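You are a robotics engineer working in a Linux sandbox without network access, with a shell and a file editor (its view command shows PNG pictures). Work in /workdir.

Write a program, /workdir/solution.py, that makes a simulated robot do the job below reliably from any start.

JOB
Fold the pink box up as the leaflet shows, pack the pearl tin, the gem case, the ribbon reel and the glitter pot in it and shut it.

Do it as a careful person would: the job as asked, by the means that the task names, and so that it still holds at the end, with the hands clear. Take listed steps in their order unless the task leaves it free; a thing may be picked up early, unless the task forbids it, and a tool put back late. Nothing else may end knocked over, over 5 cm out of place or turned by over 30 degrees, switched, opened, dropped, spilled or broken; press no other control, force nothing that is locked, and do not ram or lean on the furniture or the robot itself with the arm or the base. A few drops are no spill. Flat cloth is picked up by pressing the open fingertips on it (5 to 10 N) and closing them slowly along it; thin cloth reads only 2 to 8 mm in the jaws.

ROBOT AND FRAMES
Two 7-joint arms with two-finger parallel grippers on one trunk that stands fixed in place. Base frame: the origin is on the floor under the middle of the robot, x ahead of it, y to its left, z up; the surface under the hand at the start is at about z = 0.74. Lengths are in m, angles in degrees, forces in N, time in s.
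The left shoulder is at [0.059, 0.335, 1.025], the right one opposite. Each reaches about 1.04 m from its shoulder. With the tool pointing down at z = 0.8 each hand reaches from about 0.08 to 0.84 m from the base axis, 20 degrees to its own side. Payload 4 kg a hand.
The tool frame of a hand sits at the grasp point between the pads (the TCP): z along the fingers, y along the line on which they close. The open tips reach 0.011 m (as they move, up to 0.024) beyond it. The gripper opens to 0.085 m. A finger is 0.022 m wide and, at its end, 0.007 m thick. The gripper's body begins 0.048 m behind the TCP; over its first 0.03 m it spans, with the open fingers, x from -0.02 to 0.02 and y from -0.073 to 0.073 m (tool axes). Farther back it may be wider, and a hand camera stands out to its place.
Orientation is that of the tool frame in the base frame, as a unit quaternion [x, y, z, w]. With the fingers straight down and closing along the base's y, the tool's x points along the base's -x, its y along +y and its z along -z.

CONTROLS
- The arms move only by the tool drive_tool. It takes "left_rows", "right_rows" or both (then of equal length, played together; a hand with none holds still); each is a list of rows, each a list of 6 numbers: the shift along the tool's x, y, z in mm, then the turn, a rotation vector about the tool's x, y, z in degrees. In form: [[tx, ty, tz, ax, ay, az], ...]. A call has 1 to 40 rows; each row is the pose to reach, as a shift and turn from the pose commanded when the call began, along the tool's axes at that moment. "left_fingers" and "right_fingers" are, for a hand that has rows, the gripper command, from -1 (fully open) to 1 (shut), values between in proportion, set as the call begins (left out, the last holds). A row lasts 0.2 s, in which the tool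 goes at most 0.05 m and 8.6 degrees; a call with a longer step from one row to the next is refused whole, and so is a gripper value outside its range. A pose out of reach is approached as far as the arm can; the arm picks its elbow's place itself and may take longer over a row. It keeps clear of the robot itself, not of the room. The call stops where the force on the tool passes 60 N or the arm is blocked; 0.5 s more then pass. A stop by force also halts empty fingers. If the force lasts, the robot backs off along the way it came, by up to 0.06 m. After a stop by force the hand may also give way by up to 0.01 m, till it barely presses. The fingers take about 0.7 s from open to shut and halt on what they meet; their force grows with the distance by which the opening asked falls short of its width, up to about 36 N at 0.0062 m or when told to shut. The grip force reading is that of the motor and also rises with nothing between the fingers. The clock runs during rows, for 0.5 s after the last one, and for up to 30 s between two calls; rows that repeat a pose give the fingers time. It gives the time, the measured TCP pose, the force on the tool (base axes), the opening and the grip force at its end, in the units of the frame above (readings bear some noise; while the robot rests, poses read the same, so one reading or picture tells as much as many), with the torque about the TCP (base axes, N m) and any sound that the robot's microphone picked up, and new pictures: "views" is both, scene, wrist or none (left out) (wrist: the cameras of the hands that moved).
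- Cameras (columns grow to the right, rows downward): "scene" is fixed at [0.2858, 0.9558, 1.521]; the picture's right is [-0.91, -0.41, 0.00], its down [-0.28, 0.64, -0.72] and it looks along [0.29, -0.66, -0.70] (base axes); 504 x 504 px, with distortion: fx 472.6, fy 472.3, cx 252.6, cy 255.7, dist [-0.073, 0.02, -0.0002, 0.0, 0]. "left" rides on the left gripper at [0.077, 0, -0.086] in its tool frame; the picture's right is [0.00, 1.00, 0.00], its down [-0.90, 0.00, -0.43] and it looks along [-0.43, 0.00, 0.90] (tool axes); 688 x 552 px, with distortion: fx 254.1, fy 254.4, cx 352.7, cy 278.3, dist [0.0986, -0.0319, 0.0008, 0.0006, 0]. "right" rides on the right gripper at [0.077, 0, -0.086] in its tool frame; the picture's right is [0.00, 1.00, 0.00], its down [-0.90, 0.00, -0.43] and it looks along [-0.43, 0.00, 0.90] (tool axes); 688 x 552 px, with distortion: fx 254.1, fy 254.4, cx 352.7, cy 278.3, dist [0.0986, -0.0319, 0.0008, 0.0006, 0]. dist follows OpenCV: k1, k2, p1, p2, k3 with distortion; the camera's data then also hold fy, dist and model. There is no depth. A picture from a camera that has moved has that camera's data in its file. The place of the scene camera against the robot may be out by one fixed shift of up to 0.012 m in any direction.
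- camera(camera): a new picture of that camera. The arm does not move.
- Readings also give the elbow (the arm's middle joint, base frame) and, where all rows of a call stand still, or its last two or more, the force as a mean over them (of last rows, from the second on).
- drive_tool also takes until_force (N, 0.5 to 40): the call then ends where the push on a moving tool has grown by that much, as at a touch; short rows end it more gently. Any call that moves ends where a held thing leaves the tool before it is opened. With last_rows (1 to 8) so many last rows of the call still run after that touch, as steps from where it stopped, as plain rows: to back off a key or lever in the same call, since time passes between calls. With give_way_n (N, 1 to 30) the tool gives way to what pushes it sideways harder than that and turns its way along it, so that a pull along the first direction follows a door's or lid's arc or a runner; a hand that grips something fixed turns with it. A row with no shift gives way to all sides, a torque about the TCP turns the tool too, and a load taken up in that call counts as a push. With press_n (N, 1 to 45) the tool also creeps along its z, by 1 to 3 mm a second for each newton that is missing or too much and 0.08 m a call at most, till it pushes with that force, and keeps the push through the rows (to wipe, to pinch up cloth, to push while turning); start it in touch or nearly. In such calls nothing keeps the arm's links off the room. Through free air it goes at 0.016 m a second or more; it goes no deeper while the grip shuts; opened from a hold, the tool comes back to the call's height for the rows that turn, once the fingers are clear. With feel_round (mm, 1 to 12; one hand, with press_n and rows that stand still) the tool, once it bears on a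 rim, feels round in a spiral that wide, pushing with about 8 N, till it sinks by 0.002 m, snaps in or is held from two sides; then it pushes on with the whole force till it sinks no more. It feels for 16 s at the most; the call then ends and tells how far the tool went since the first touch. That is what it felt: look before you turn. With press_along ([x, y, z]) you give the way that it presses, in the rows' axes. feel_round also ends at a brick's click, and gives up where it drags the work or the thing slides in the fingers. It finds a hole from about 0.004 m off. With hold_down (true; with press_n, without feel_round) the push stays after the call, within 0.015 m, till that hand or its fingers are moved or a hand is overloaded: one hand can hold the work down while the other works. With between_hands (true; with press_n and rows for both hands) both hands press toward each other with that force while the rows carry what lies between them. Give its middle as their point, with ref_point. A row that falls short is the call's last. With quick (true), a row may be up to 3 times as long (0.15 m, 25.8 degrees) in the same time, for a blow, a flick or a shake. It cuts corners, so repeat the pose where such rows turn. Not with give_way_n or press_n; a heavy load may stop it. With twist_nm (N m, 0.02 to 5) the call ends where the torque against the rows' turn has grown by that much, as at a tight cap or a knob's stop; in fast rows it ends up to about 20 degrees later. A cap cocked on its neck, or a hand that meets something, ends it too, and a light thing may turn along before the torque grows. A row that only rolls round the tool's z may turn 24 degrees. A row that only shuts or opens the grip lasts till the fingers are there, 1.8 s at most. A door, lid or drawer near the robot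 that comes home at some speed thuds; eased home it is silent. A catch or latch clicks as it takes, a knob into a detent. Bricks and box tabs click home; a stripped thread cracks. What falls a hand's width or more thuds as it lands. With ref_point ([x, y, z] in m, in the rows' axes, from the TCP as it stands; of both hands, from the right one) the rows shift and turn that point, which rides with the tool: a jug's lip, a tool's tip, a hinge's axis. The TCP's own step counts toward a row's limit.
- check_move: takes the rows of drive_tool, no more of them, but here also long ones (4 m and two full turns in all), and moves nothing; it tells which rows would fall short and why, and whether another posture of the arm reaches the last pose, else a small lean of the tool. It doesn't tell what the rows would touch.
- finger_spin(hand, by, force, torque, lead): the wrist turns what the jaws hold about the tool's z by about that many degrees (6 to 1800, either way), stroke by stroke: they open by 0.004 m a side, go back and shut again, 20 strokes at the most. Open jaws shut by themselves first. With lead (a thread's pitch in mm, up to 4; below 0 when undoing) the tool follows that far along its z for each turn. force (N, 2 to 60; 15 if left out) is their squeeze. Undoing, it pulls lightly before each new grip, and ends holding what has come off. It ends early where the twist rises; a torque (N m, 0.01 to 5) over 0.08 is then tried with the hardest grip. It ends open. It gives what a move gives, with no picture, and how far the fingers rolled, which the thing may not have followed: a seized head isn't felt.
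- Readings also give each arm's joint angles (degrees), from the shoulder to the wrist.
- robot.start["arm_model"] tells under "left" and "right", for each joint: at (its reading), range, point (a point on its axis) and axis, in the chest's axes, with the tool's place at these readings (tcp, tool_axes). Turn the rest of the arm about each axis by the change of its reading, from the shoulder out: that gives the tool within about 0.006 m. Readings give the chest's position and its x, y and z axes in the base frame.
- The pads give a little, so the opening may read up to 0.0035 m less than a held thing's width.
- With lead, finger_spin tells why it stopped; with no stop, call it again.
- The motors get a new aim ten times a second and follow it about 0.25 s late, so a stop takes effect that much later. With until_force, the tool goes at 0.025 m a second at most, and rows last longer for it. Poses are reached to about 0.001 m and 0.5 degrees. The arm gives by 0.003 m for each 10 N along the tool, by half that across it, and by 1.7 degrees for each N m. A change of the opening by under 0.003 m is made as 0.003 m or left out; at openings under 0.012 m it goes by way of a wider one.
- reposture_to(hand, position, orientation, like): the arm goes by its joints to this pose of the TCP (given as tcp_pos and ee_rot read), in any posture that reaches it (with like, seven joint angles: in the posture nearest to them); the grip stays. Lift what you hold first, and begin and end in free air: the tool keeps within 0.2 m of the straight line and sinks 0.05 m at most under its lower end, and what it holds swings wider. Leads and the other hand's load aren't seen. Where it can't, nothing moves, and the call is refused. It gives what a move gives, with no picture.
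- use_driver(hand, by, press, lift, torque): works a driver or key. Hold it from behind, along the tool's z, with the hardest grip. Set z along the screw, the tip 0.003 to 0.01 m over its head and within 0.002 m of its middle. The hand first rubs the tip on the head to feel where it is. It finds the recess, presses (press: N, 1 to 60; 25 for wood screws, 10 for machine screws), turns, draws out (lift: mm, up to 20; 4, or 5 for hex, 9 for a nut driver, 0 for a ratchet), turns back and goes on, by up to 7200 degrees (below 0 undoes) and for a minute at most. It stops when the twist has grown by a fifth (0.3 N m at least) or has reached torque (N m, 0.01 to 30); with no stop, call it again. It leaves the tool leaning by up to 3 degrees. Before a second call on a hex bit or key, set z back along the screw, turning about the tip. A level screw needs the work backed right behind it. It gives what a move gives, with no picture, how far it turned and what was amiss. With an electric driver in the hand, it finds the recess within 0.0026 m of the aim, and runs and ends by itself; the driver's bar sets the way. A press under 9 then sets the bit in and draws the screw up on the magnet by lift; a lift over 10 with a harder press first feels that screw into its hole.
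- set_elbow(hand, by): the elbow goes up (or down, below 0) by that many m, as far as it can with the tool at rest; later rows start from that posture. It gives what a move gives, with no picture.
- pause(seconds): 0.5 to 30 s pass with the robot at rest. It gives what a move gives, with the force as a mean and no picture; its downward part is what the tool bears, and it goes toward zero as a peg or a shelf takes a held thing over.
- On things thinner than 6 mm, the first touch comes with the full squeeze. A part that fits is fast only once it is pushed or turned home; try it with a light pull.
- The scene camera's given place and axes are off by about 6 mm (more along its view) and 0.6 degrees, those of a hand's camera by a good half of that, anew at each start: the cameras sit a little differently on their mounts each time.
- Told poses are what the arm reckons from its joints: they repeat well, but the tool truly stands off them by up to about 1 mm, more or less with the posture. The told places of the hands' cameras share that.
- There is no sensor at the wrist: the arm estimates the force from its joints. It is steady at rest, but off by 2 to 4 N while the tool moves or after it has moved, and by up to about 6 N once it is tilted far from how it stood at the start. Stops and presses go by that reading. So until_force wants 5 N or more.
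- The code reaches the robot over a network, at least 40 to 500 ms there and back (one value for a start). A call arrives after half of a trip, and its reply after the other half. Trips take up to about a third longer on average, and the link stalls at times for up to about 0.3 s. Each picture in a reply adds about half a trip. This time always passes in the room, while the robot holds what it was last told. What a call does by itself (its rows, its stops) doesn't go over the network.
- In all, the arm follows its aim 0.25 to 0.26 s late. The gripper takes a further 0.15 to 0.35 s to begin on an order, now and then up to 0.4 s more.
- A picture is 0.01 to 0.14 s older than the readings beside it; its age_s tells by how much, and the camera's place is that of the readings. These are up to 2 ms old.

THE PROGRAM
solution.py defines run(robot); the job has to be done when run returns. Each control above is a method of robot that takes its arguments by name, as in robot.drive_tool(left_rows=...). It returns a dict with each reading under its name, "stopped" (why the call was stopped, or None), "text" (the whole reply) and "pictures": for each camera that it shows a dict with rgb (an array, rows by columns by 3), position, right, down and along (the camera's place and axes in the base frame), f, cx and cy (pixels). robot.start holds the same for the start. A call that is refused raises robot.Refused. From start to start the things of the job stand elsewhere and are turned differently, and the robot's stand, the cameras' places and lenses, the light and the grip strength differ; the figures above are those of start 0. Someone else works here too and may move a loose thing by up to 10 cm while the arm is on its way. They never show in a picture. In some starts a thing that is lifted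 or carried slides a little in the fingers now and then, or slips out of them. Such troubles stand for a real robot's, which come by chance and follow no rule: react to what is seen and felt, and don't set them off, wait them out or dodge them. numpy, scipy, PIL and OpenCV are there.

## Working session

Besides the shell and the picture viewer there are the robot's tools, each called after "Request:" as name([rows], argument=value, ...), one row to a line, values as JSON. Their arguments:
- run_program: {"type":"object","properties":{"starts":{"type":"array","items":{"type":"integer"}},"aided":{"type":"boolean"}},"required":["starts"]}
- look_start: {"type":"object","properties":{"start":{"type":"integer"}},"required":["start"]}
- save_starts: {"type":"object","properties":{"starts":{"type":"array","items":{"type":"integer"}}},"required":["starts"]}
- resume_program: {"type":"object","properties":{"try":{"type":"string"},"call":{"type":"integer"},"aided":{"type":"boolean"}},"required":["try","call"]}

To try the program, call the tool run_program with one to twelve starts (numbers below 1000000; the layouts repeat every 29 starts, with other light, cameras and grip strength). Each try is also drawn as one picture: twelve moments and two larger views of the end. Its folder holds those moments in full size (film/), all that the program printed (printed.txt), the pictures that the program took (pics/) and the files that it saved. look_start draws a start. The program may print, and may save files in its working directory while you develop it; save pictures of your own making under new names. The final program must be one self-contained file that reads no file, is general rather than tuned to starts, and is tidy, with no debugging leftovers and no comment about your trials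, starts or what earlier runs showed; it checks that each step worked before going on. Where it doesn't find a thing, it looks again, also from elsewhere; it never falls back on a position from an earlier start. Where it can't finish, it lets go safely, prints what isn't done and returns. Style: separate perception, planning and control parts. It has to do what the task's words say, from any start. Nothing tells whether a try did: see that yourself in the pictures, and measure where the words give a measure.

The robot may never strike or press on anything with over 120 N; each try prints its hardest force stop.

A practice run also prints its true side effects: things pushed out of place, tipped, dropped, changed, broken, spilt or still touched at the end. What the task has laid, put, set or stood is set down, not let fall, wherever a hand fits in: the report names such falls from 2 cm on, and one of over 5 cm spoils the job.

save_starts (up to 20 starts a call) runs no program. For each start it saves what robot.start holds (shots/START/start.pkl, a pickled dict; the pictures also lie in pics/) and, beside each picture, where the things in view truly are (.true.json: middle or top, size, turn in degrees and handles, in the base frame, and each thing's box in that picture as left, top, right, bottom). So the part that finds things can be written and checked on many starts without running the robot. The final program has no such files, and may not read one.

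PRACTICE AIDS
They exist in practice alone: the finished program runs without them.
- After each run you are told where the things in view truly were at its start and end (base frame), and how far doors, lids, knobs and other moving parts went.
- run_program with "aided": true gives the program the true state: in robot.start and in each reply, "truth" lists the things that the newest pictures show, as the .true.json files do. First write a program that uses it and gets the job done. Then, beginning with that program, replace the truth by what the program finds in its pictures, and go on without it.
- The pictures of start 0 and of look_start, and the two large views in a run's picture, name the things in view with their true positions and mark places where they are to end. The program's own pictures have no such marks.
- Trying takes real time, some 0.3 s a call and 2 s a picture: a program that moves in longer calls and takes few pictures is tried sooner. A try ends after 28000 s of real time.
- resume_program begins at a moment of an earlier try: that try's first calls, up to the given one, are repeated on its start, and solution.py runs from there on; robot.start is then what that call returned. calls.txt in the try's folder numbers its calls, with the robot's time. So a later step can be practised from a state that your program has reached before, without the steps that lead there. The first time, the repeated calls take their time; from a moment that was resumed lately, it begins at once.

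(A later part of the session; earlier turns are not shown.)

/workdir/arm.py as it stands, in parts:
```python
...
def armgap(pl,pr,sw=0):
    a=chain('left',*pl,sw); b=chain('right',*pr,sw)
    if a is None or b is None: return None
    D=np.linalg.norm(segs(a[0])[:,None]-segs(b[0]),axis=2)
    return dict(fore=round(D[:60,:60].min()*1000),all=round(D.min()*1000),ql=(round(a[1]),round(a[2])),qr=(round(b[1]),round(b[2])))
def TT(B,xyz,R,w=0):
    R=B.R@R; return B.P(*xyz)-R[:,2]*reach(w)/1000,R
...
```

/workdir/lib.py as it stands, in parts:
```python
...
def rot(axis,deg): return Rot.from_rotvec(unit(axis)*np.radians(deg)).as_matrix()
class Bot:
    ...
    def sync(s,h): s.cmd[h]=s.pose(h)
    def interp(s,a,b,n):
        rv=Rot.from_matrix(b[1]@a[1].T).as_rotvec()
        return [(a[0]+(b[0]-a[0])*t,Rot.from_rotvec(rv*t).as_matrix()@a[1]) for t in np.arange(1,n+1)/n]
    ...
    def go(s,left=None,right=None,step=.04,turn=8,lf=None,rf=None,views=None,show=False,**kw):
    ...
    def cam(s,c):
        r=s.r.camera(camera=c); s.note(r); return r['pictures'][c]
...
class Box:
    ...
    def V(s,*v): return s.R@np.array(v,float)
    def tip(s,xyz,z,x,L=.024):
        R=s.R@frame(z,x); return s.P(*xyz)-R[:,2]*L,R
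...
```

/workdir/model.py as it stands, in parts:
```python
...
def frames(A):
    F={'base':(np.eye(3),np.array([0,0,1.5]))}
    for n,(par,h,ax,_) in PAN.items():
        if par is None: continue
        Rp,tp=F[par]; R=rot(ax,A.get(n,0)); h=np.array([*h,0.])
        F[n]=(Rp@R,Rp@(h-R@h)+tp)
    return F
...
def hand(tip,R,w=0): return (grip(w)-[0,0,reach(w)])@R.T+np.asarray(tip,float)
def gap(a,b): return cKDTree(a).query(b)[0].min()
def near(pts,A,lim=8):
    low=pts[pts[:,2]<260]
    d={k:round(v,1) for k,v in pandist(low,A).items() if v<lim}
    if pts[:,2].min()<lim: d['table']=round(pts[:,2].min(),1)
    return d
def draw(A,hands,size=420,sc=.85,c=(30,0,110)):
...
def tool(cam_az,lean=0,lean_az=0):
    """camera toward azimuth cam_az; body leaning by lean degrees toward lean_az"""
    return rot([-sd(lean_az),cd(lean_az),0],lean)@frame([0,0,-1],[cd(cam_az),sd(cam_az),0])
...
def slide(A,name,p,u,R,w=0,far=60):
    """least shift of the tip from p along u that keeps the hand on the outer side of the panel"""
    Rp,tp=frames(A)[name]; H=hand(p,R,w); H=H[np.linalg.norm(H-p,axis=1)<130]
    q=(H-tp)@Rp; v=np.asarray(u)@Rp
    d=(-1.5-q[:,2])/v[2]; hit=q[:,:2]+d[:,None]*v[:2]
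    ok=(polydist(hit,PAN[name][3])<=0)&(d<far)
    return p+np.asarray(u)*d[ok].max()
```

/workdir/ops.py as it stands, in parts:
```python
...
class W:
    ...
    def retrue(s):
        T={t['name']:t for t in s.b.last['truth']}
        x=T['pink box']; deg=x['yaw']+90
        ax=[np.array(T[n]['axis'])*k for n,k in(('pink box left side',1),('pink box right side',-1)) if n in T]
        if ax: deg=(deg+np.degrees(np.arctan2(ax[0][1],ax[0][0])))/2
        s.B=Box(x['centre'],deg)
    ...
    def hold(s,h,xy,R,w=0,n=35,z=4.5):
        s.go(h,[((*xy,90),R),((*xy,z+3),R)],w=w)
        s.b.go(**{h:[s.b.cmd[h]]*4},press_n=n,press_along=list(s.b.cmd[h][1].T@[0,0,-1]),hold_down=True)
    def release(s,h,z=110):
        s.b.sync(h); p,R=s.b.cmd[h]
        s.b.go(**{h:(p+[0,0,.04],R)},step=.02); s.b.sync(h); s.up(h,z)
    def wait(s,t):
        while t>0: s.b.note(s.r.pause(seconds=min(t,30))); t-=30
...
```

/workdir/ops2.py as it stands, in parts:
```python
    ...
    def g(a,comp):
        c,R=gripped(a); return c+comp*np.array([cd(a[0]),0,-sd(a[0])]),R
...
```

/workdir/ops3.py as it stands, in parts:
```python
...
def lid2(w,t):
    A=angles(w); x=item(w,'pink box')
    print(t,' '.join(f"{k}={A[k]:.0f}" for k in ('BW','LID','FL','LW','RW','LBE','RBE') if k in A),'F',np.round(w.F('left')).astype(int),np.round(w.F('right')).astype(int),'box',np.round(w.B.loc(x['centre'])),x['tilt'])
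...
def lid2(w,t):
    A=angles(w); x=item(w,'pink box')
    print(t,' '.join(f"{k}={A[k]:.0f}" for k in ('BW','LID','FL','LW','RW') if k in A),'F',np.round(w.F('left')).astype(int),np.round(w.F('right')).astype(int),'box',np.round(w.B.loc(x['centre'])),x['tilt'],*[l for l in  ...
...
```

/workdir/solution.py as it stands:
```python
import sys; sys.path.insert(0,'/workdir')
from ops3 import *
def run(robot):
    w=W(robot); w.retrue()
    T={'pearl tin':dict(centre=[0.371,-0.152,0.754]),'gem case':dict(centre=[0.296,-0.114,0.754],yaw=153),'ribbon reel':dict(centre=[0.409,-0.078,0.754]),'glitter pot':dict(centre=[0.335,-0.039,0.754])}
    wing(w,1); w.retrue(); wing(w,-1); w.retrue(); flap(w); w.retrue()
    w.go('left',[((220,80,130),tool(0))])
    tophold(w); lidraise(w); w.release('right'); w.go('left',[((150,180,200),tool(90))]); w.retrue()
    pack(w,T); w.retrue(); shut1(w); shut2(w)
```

```bash
cd /workdir && cat >> ops3.py <<'E'
def foldflat5(w,P,hinge,az,L,top,r=27,dwell=0):
    o=np.array([cd(az),sd(az),0]); h=np.array([*hinge,0.]); R=tool(az)
    pt=lambda u,z:(h+o*(u+11)+[0,0,z],R)
    def arc(a):
        d=np.interp(a,[0,20,65],[9,8,3])
        return pt(L*cd(a)-d,-1.5+(L-np.interp(a,[0,20,65],[4,4,3]))*sd(a))
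    for k in range(3):
        w.go(P,[pt(L+12,15),pt(L+10,-2)],step=.03)
        w.go(P,[pt(L-9,-2)],step=.005); e=(w.tip(P)-h)@o-11-L; print('edge',round(e,1),np.round(w.F(P))); h=h+o*e
        w.go(P,[arc(a) for a in (0,2,4,6,8,10,13,16,20,25,30,35,40)],step=.005); w.st('lift')
        if w.F(P)@o>4: break
        w.go(P,[pt(L+14,35)])
    over=lambda a:pt(r*cd(a)-2*sd(a),1.5+r*sd(a)+.5*cd(a))
    A=list(range(100,top,10))+[top]
    w.go(P,[arc(a) for a in range(45,66,5)]+[pt(3,r+4)]+[over(a) for a in A],step=.01); w.st('over')
    w.wait(dwell)
    w.go(P,[over(a) for a in A[::-1][1:]]+[pt(12,r+4),pt(18,110)],step=.03); w.st('free')
def wing(w,s,top=175,dwell=2):
    P='left' if s>0 else 'right'; H=OTHER[P]
    w.go(P,[((200,s*145,110),tool(s*90))])
    w.hold(H,(200,-s*25),tool(-s*90,15,-s*90))
    foldflat5(w,P,(200,s*82),s*90,40,top,dwell=dwell)
    w.release(H)
E
sed -i 's/wing(w,1); w.retrue(); wing(w,-1); w.retrue(); flap(w); w.retrue()/w.go("left",[((250,90,120),tool(45))]); wing(w,1); w.retrue()/' solution.py
```

```text
(no output)
```

Request:
resume_program(try="049_start9", call=154, aided=true)

```text
start 9: the program ran to its end; ended at 611 s after 84 calls; force stops 0; side effects: none; picture: runs/050_start9/film.png
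truly, at the start (base frame, m): pink box middle [0.382, 0.194, 0.741], turned -94.0 degrees; pearl tin middle [0.371, -0.152, 0.754], turned 153.0 degrees; pink box inside top [0.383, 0.194, 0.743], turned -94.0 degrees; gem case middle [0.296, -0.114, 0.754], turned 153.0 degrees; ribbon reel middle [0.409, -0.078, 0.754], turned 153.0 degrees; glitter pot middle [0.335, -0.039, 0.754], turned 153.0 degrees; pink box back wall middle [0.477, 0.187, 0.741], turned to -0.0 degrees (shut 90.0, open 0.0); pink box left back ear middle [0.484, 0.298, 0.741], turned to 0.0 degrees (shut 90.0, open 0.0); pink box lid middle [0.567, 0.181, 0.741], turned to 0.0 degrees (shut 90.0, open 0.0); pink box left lid wing middle [0.577, 0.281, 0.741], turned to 0.0 degrees (shut 90.0, open 0.0); pink box left side middle [0.389, 0.304, 0.741], turned to 0.0 degrees (shut 90.0, open 0.0); pink box right back ear middle [0.469, 0.077, 0.741], turned to 0.0 degrees (shut 90.0, open 0.0); pink box right lid wing middle [0.564, 0.081, 0.741], turned to 0.0 degrees (shut 90.0, open 0.0); pink box lid flap middle [0.653, 0.175, 0.741], turned to 0.0 degrees (shut 90.0, open 0.0); pink box right side middle [0.374, 0.083, 0.741], turned to 0.0 degrees (shut 90.0, open 0.0); supplies tray middle [0.353, -0.096, 0.745], turned 153.0 degrees
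truly, at the end (base frame, m): pink box middle [0.354, 0.142, 0.741], turned -97.0 degrees; pearl tin middle [0.385, 0.172, 0.753], turned 153.0 degrees; pink box inside top [0.355, 0.142, 0.743], turned -97.0 degrees; gem case middle [0.375, 0.104, 0.753], turned 173.0 degrees; ribbon reel middle [0.329, 0.179, 0.753], turned 153.0 degrees; glitter pot middle [0.317, 0.112, 0.753], turned 154.0 degrees; pink box wall top middle [0.286, 0.151, 0.79], turned to 86.7 degrees (shut 90.0, open 0.0); pink box inner wall middle [0.289, 0.15, 0.766], turned to 92.4 degrees (shut 90.0, open 0.0); pink box front wall middle [0.282, 0.151, 0.766], turned to 89.4 degrees (shut 90.0, open 0.0); pink box right side middle [0.343, 0.057, 0.766], turned to 91.1 degrees (shut 90.0, open 0.0); pink box left back ear middle [0.426, 0.192, 0.765], turned to 95.6 degrees (shut 90.0, open 0.0); pink box left side middle [0.365, 0.227, 0.766], turned to 91.1 degrees (shut 90.0, open 0.0); pink box left lid wing middle [0.53, 0.199, 0.81], turned to 98.2 degrees (shut 90.0, open 0.0); pink box back wall middle [0.447, 0.13, 0.75], turned to 20.8 degrees (shut 90.0, open 0.0); pink box right back ear middle [0.41, 0.075, 0.765], turned to 97.7 degrees (shut 90.0, open 0.0); pink box lid middle [0.526, 0.12, 0.793], turned to 10.0 degrees (shut 90.0, open 0.0)
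truly, parts that move: pink box back wall turns from 90 (shut) to 0 (open) degrees: -0 at the start, -0.2 to 90.7 on the way, 20.8 at the end; pink box left back ear turns from 90 (shut) to 0 (open) degrees: 0 at the start, 0 to 95.9 on the way, 95.6 at the end; pink box lid turns from 90 (shut) to 0 (open) degrees: 0 at the start, 0 to 33 on the way, 10 at the end; pink box left lid wing turns from 90 (shut) to 0 (open) degrees: 0 at the start, -0.1 to 172 on the way, 98.2 at the end; pink box left side turns from 90 (shut) to 0 (open) degrees: 0 at the start, 0 to 91.5 on the way, 91.1 at the end; pink box right back ear turns from 90 (shut) to 0 (open) degrees: 0 at the start, 0 to 98 on the way, 97.7 at the end; pink box right lid wing turns from 90 (shut) to 0 (open) degrees: 0 at the start, 0 to 172 on the way, 102.8 at the end; pink box lid flap turns from 90 (shut) to 0 (open) degrees: 0 at the start, 0 to 101.6 on the way, 66.8 at the end
0   58   -6   63   -8   49 -126]
grip BW=-0 LID=0 FL=50 LW=99 LBE=96 RBE=98 F [-1  2  2] tip [195  80  17]
0.0029
lift BW=23 LID=1 FL=50 LW=100 LBE=96 RBE=98 F [1 1 5] tip [179  79  66]
loose BW=19 LID=0 FL=50 LW=98 LBE=96 RBE=98 F [-2  0  1] tip [177  79  66]
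grip BW=19 LID=0 FL=50 LW=99 LBE=96 RBE=98 F [-4 -1  2] tip [177  79  65]
0.0031
up BW=84 LID=2 FL=50 LW=100 LBE=96 F [3 3 2] tip [ 52  80 125]
up BW=84 LID=2 FL=50 LW=100 LBE=96 F [3 3 2] tip [ 52  80 125]
free LID=0 FL=50 LW=98 RW=103 RBE=98 F [-2  1  0] tip [135  73 178]
gem case [-0.9509 -1.8509 -0.8   ]
pearl tin [-1.5425 -0.5204 -1.7   ]
ribbon reel [ 1.0042  0.0406 -0.9   ]
glitter pot [ 0.6474 -1.7265 -2.    ]
behind BW=40 LID=0 FL=50 LW=98 RW=103 F [-2  2 21] [ 0 -1  0] box [0. 0. 2.] 0
(62, 4, 53) BW=63 LID=3 FL=52 LW=98 RW=103 F [-2  2 21] [ 1 -1  0] box [0. 0. 2.] 0
(91, 8, 57) BW=91 LID=8 FL=59 LW=98 RW=103 F [-2  2 21] [ 2 -2  0] box [0. 0. 2.] 0
(92, 25, 57) BW=91 LID=23 FL=65 LW=98 RW=103 F [-2  2 21] [ 0 -1  1] box [0. 0. 2.] 0
36 BW=91 LID=33 FL=65 LW=98 RW=103 F [-2  2 21] [ 1 -1  1] box [0. 0. 1.] 0
48 BW=40 LW=98 RW=103 F [-2  2 20] [ 0 -1 -1] box [0. 0. 2.] 0
60 BW=40 LID=12 LW=98 F [-1  2 21] [ 1 -1  0] box [0. 0. 2.] 0
rel BW=40 LW=98 RW=103 F [-1  1  0] [ 2 -2  0] box [0. 0. 1.] 0
stop BW=16 LID=13 FL=70 LW=98 RW=103 F [0 2 2] [ 1 -2 -1] box [-45.  -9.   1.] 0
(60, 70) BW=16 LID=12 FL=69 LW=98 RW=103 F [0 2 1] [0 0 0] box [-47. -11.   1.] 0
[-74. -19.  99.]
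(60, 85) BW=16 LID=12 FL=68 LW=98 RW=103 F [1 1 1] [-2  0  0] box [-47. -11.   1.] 0
[-68. -19.  94.]
(61, 98) BW=16 LID=12 FL=67 LW=98 RW=103 F [1 1 1] [ 0 -1 -1] box [-49. -11.   1.] 0
[-63. -19.  89.]
(62, 108) BW=16 LID=12 FL=67 LW=98 RW=103 F [1 1 1] [ 2 -1 -1] box [-50. -11.   1.] 0
[-59. -19.  85.]
(68, 108) BW=16 LID=12 LW=98 RW=103 F [1 1 1] [ 1 -2 -1] box [-50. -11.   1.] 0
[-62. -19.  72.]
(73, 108) BW=16 LID=12 LW=98 RW=103 F [1 1 1] [ 0  0 -1] box [-50. -11.   1.] 0
[-64. -20.  61.]
(76, 108) BW=16 LID=12 LW=98 RW=103 F [1 1 1] [-1  0 -2] box [-50. -11.   1.] 0
[-65. -20.  55.]
pinned BW=16 LID=12 LW=98 RW=103 F [1 1 1] [0 0 0] box [-50. -11.   1.] 0
[-65. -20.  32.]
lid BW=21 LID=10 LW=98 F [0 1 2] [ 0 -2  3] box [-50. -11.   1.] 0
away BW=21 LID=10 LW=98 F [0 1 2] [ 0 -1 -1] box [-50. -11.   1.] 0
press BW=21 LID=10 LW=98 F [-1  1  1] [ 0  0 -1] box [-50. -11.   1.] 0
free BW=21 LID=10 LW=98 F [-2  1  0] [ 0  0 -2] box [-50. -11.   1.] 0
free BW=21 LID=10 LW=98 F [-2  1  0] [ 0  0 -2] box [-50. -11.   1.] 0
```

```bash
cd /workdir && cat >> ops3.py <<'E'
def onflap(bw,ld,fl,R,r=24,y=-20,extra=(0,0,0)):
    A=dict(BW=bw,LID=ld,FL=fl); Rp,tp=frames(A)['FL']
    C=np.array([R@[a,b,0] for a in(-11,11) for b in(-5.3,5.3)]); k=np.argmax(C@Rp[:,2]); c=C[k]*[1,0,1]
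    Q=Rp@np.array([252.7+r+(5.3 if (R[0,1]*(-1,1)[k%2])<0 else -5.3),y,-1.5])+tp
    return slide(A,'FL',Q-c,-Rp[:,2],R,far=15)+extra,R
def TL(f,s): return rot([0,-1,0],f)@tool(-90,s,270)
def shut1(w):
    P='right'
    w.go('left',[((-55,120,130),tool(90,20,90))],w=0)
    w.hold('left',(-55,90),tool(90,20,90),z=52,n=20)
    R=TL(0,20)
    p,_=onflap(30,0,50,R,y=-40)
    w.go(P,[((0,-130,200),tool(90)),((60,-130,220),tool(0)),((150,-130,230),tool(-90)),(p+[0,0,100],R),(p,R)],w=0); lid2(w,'behind')
    for seq in(((38,0,50),(46,0,50),(54,2,51),(62,3,52)),((70,4,54),(78,5,56),(85,7,58),(91,8,59)),((91,16,62),(91,25,64))):
        w.go(P,[onflap(*a,R,y=-40) for a in seq],step=.015); lid2(w,seq[-1])
    for ld,f,s,y in((36,0,16,-35),(48,5,12,-30),(60,12,10,-20)):
        w.go(P,[onflap(91,ld,62,TL(f,s),y=y)],step=.01); lid2(w,ld)
def shut2(w):
    P='right'; H='left'; RB=tool(0,18,55)
    w.release(H,130); lid2(w,'rel')
    w.go(H,[((40,130,150),tool(45)),((100,0,130),RB),((96,-20,32),RB),((85,-20,32),RB)],step=.03); lid2(w,'stop')
    for ld,fl,ex,f in((60,72,2,16),(60,85,4,22),(61,98,6,27),(62,108,7,30),(68,108,7,32),(73,108,7,32),(76,108,7,32)):
        R=TL(f,8)
        w.b.go(right=w.T(P,*onflap(90,ld,fl,R,extra=(ex*.6,0,0))),left=w.T(H,(85-ex*.6,-20,32),RB),step=.005); lid2(w,(ld,fl)); print(np.round(w.tip(P)))
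    w.b.go(right=[w.b.cmd[P]]*4,press_n=12,press_along=list(w.b.cmd[P][1].T@[0,0,-1]),hold_down=True); lid2(w,'pinned'); print(np.round(w.tip(P)))
    RB=tool(0,12,45)
    w.go(H,[((92,-20,32),RB),((92,10,90),RB),((20,30,90),RB),((20,30,59),RB)],step=.02); lid2(w,'lid')
    w.b.sync(P); p,Rr=w.b.cmd[P]
    w.b.go(right=(p+w.B.V(-.02,0,.04),Rr),step=.02); w.b.sync(P); w.go(P,[((-100,-60,130),R)]); lid2(w,'away')
    w.go(H,[((-10,30,52),RB),((-10,30,48),RB)],step=.005); lid2(w,'press'); w.wait(10)
    w.go(H,[((-10,30,70),RB),((-10,30,150),RB)],step=.01); lid2(w,'free'); w.wait(30); w.b.cam('scene'); lid2(w,'free'); w.b.cam('right')
E
cat > tmp/a2.py <<'E'
import sys; sys.path.insert(0,'/workdir')
from ops3 import *
from model import *
from arm import *
A0=dict(LS=91,RS=91,LFE=90,RFE=90,LBE=96,RBE=96,FW=89,WT=88,IW=91,LW=98,RW=98)
B=Box((.405,.143),-8); ims=[]
def chk(bw,ld,fl,F,H,show=0):
    A=dict(A0,BW=bw,LID=ld,FL=fl); f=hand(*F); h=hand(*H); g=armgap(TT(B,*H),TT(B,*F))
    print(bw,ld,fl,np.round(F[0]),near(f,A,6),round(gap(f,h)),g and (g['all'],g['qr']))
    if show: ims.append(draw(A,[f,h]))
H=((-55,90,51),tool(90,20,90)); R=TL(0,20)
for a in((30,0,50),(42,0,50),(70,5,54),(91,8,57),(92,25,64)): chk(*a,onflap(*a,R,y=-40),H,a[0]==42)
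for ld,f,s,y in((36,0,16,-35),(48,5,12,-30),(60,12,10,-20)): chk(91,ld,62,onflap(91,ld,62,TL(f,s),y=y),H)
H=((85,-20,32),tool(0,18,55))
for ld,fl,ex,f in((60,72,2,16),(60,85,4,22),(61,98,6,27),(62,108,7,30),(68,108,7,32),(73,108,7,32),(76,108,7,32)): chk(90,ld,fl,onflap(90,ld,fl,TL(f,8)),H,ld==76)
chk(90,81,100,onflap(90,76,108,TL(32,8)),((20,30,59),tool(0,12,45)))
cv2.imwrite('tmp/v.png',np.vstack(ims))
E
python tmp/a2.py; sed -n 200,212p runs/050_start9/calls.txt | tr '\n' ';'; grep -n LW= runs/050_start9/printed.txt | head -4 | cut -c1-120
```

```text
30 0 50 [249. -40. 115.] {'FL': 0.0} 246 (394, (54, 61))
42 0 50 [216. -40. 156.] {'FL': -0.0} 237 (378, (59, 61))
70 5 54 [110. -40. 203.] {'FL': 0.0} 177 (325, (76, 56))
91 8 57 [ 29. -40. 198.] {'FL': 0.0} 129 (290, (89, 48))
92 25 64 [-15. -40. 173.] {'FL': -0.0} 116 (272, (97, 41))
91 36 62 [-34. -35. 157.] {'FL': 0.0} 112 (251, (95, 43))
91 48 62 [-53. -30. 133.] {'FL': 0.0} 104 (228, (96, 40))
91 60 62 [-68. -20. 106.] {'FL': 0.0} 88 (208, (99, 36))
90 60 72 [-64. -20. 105.] {'FL': 0.0} 92 (188, (98, 38))
90 60 85 [-61. -20. 101.] {'FL': -0.0} 100 (188, (100, 37))
90 61 98 [-59. -20.  96.] {'FL': 0.0} 105 (190, (102, 38))
90 62 108 [-56. -20.  93.] {'LID': 5.2, 'FL': -0.0} 107 (192, (102, 38))
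90 68 108 [-60. -20.  79.] {'LID': 4.3, 'FL': -0.0} 113 (196, (103, 39))
90 73 108 [-62. -20.  68.] {'LID': 3.1, 'FL': -0.0} 114 (198, (104, 38))
90 76 108 [-64. -20.  61.] {'WT': 6.0, 'LID': 2.7, 'FL': -0.0} 115 (199, (104, 37))
90 81 100 [-64. -20.  61.] {'WT': 6.0, 'LID': -0.7, 'FL': -1.5} 69 (211, (104, 37))
200 499.4 s drive_tool;201 500.6 s drive_tool;202 503.4 s drive_tool;203 506.5 s drive_tool;204 508.8 s drive_tool;205 511.1 s drive_tool;206 513.1 s drive_tool;207 514.3 s drive_tool;208 517.5 s drive_tool;209 519.6 s drive_tool;210 521.0 s drive_tool;211 522.6 s drive_tool;212 526.3 s drive_tool;2:## lift LS=91 RS=91 IW=92 LBE=96 RBE=98 LW=34 RW=103 FL=50 ([0.405, 0.146], -8.0, 0) F [ 2 12  2] [-9 -9 34]
3:## over LS=91 RS=91 IW=92 LBE=96 RBE=98 LW=172 RW=103 FL=50 ([0.405, 0.146], -8.0, 0) F [-2  2  8] [-9 -8 33]
4:## free LS=91 RS=91 IW=92 LBE=96 RBE=98 LW=98 RW=103 FL=50 ([0.405, 0.146], -8.0, 0) F [-1  0  0] [-8 -8 33]
6:grip BW=-0 LID=0 FL=50 LW=99 LBE=96 RBE=98 F [-1  2  2] tip [195  80  17]
```

```bash
cd /workdir && cat > solution.py <<'E'
import sys; sys.path.insert(0,'/workdir')
from ops3 import *
def run(robot):
    w=W(robot); w.retrue(); print(w.tip('right'),w.tip('left'))
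    w.up('right'); shut1(w); shut2(w)
E
sed -n 190,200p runs/050_start9/calls.txt | tr '\n' ';'
```

```text
190 478.0 s drive_tool;191 480.6 s drive_tool;192 482.9 s drive_tool;193 486.1 s drive_tool;194 487.4 s drive_tool;195 488.7 s drive_tool;196 490.7 s drive_tool;197 493.3 s drive_tool;198 495.3 s drive_tool;199 498.2 s drive_tool;200 499.4 s drive_tool;
```

Request:
resume_program(try="050_start9", call=202, aided=true)

```text
start 9: the program ran to its end; ended at 605 s after 32 calls; force stops 0; side effects: none; picture: runs/051_start9/film.png
truly, at the start (base frame, m): pink box middle [0.382, 0.194, 0.741], turned -94.0 degrees; pearl tin middle [0.371, -0.152, 0.754], turned 153.0 degrees; pink box inside top [0.383, 0.194, 0.743], turned -94.0 degrees; gem case middle [0.296, -0.114, 0.754], turned 153.0 degrees; ribbon reel middle [0.409, -0.078, 0.754], turned 153.0 degrees; glitter pot middle [0.335, -0.039, 0.754], turned 153.0 degrees; pink box back wall middle [0.477, 0.187, 0.741], turned to -0.0 degrees (shut 90.0, open 0.0); pink box left back ear middle [0.484, 0.298, 0.741], turned to 0.0 degrees (shut 90.0, open 0.0); pink box lid middle [0.567, 0.181, 0.741], turned to 0.0 degrees (shut 90.0, open 0.0); pink box left lid wing middle [0.577, 0.281, 0.741], turned to 0.0 degrees (shut 90.0, open 0.0); pink box left side middle [0.389, 0.304, 0.741], turned to 0.0 degrees (shut 90.0, open 0.0); pink box right back ear middle [0.469, 0.077, 0.741], turned to 0.0 degrees (shut 90.0, open 0.0); pink box right lid wing middle [0.564, 0.081, 0.741], turned to 0.0 degrees (shut 90.0, open 0.0); pink box lid flap middle [0.653, 0.175, 0.741], turned to 0.0 degrees (shut 90.0, open 0.0); pink box right side middle [0.374, 0.083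, 0.741], turned to 0.0 degrees (shut 90.0, open 0.0); supplies tray middle [0.353, -0.096, 0.745], turned 153.0 degrees
truly, at the end (base frame, m): pink box middle [0.297, 0.159, 0.741], turned -87.0 degrees; pearl tin middle [0.323, 0.194, 0.753], turned 164.0 degrees; pink box inside top [0.299, 0.159, 0.743], turned -87.0 degrees; gem case middle [0.325, 0.124, 0.753], turned -178.0 degrees; ribbon reel middle [0.267, 0.191, 0.753], turned 164.0 degrees; pink box right back ear middle [0.365, 0.103, 0.765], turned to 97.6 degrees (shut 90.0, open 0.0); pink box lid flap middle [0.487, 0.169, 0.891], turned to 50.2 degrees (shut 90.0, open 0.0); pink box right side middle [0.301, 0.073, 0.766], turned to 91.1 degrees (shut 90.0, open 0.0); pink box back wall middle [0.388, 0.164, 0.755], turned to 33.8 degrees (shut 90.0, open 0.0); pink box lid middle [0.45, 0.167, 0.82], turned to 17.5 degrees (shut 90.0, open 0.0); pink box left lid wing middle [0.433, 0.248, 0.834], turned to 88.9 degrees (shut 90.0, open 0.0); pink box right lid wing middle [0.442, 0.088, 0.834], turned to 102.8 degrees (shut 90.0, open 0.0); pink box left back ear middle [0.359, 0.221, 0.765], turned to 95.5 degrees (shut 90.0, open 0.0); pink box wall top middle [0.228, 0.155, 0.79], turned to 86.7 degrees (shut 90.0, open 0.0); pink box inner wall middle [0.232, 0.155, 0.766], turned to 92.5 degrees (shut 90.0, open 0.0); pink box front wall middle [0.225, 0.155, 0.766], turned to 89.4 degrees (shut 90.0, open 0.0)
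truly, parts that move: pink box back wall turns from 90 (shut) to 0 (open) degrees: -0 at the start, -0.2 to 90.7 on the way, 33.8 at the end; pink box left back ear turns from 90 (shut) to 0 (open) degrees: 0 at the start, 0 to 95.8 on the way, 95.5 at the end; pink box lid turns from 90 (shut) to 0 (open) degrees: 0 at the start, 0 to 41.6 on the way, 17.5 at the end; pink box left lid wing turns from 90 (shut) to 0 (open) degrees: 0 at the start, 0 to 172 on the way, 88.9 at the end; pink box left side turns from 90 (shut) to 0 (open) degrees: 0 at the start, 0 to 91.3 on the way, 91.2 at the end; pink box right back ear turns from 90 (shut) to 0 (open) degrees: 0 at the start, 0 to 97.8 on the way, 97.6 at the end; pink box right lid wing turns from 90 (shut) to 0 (open) degrees: 0 at the start, 0 to 103 on the way, 102.8 at the end; pink box lid flap turns from 90 (shut) to 0 (open) degrees: 0 at the start, 0 to 75.1 on the way, 50.2 at the end
x [ 1. -1.  1.] 0
60 BW=41 LW=98 RW=103 F [-2  1 20] [ 1 -1 -1] box [ 1. -1.  2.] 0
rel BW=41 LW=98 RW=103 F [0 1 0] [ 1 -1 -1] box [ 1. -1.  1.] 0
stop BW=19 LID=29 FL=70 LW=98 RW=103 F [0 0 4] [ 0 -1 -1] box [-30.  -7.   1.] 0
(60, 72) BW=19 LID=29 FL=70 LW=98 RW=103 F [0 1 3] [ 0 -1  0] box [-32.  -9.   1.] 0
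[-63. -19. 105.]
(60, 85) BW=19 LID=28 FL=70 LW=98 RW=103 F [0 1 4] [ 0 -2 -1] box [-32.  -9.   1.] 0
[-59. -19. 102.]
(61, 98) BW=19 LID=28 FL=70 LW=98 RW=103 F [1 1 4] [-1 -1 -1] box [-34.  -9.   1.] 0
[-55. -20.  96.]
(62, 108) BW=19 LID=28 FL=70 LW=98 RW=103 F [0 1 4] [-2 -1 -2] box [-35. -10.   1.] 0
[-53. -19.  94.]
SHORT ["right hand out of reach, approached as far as the arm can: row 1 (row 1: the arm would meet the robot's body; short by 0.004 m and 0.0 degrees)"]
(68, 108) BW=19 LID=28 FL=70 LW=98 RW=103 F [-1  0  4] [ 0 -1  0] box [-35. -10.   1.] 0
[-53. -20.  93.]
SHORT ["right hand out of reach, approached as far as the arm can: row 1 (row 1: the arm would meet the robot's body; short by 0.004 m and 0.0 degrees)"]
(73, 108) BW=19 LID=28 FL=70 LW=98 RW=103 F [-1  0  4] [ 0 -1  0] box [-35. -10.   1.] 0
[-53. -19.  93.]
SHORT ["right hand out of reach, approached as far as the arm can: row 1 (row 1: the arm would meet the robot's body; short by 0.005 m and 0.0 degrees)"]
(76, 108) BW=19 LID=28 FL=70 LW=98 RW=103 F [-1  0  3] [ 0 -1  0] box [-35. -10.   1.] 0
[-53. -20.  93.]
SHORT ["right hand out of reach, approached as far as the arm can: row 1 (row 1: the arm would meet the robot's body; short by 0.0 m and 0.0 degrees)"]
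pinned BW=19 LID=28 FL=70 LW=98 RW=103 F [0 0 4] [ 0 -1  0] box [-35. -10.   1.] 0
[-53. -20.  93.]
STOPPED stopped in row 4 (right hand): the arm was blocked (arm near the robot's body); the commanded pose is now the measured one
lid BW=26 LID=22 LW=98 RW=103 F [-1  1  1] [ 0 -1  1] box [-26.  -4.   1.] 0
STOPPED stopped in row 1 (right hand): the arm was blocked (arm near the robot's body); the commanded pose is now the measured one
SHORT ["right hand out of reach, approached as far as the arm can: row 1 (row 1: the arm would meet the robot's body; short by 0.027 m and 1.0 degrees)"]
away BW=26 LID=22 LW=98 RW=103 F [-1  1  1] [ 0 -2 -2] box [-26.  -4.   1.] 0
press BW=33 LID=20 FL=60 LW=89 RW=103 F [0 0 3] [ 0 -2 -2] box [-109.   -2.    1.] 0
free BW=34 LID=18 FL=50 LW=89 RW=103 F [-1  1  0] [ 0 -2 -2] box [-109.   -2.    1.] 0
free BW=34 LID=18 FL=50 LW=89 RW=103 F [-1  1  0] [ 0 -2 -2] box [-109.   -2.    1.] 0
```

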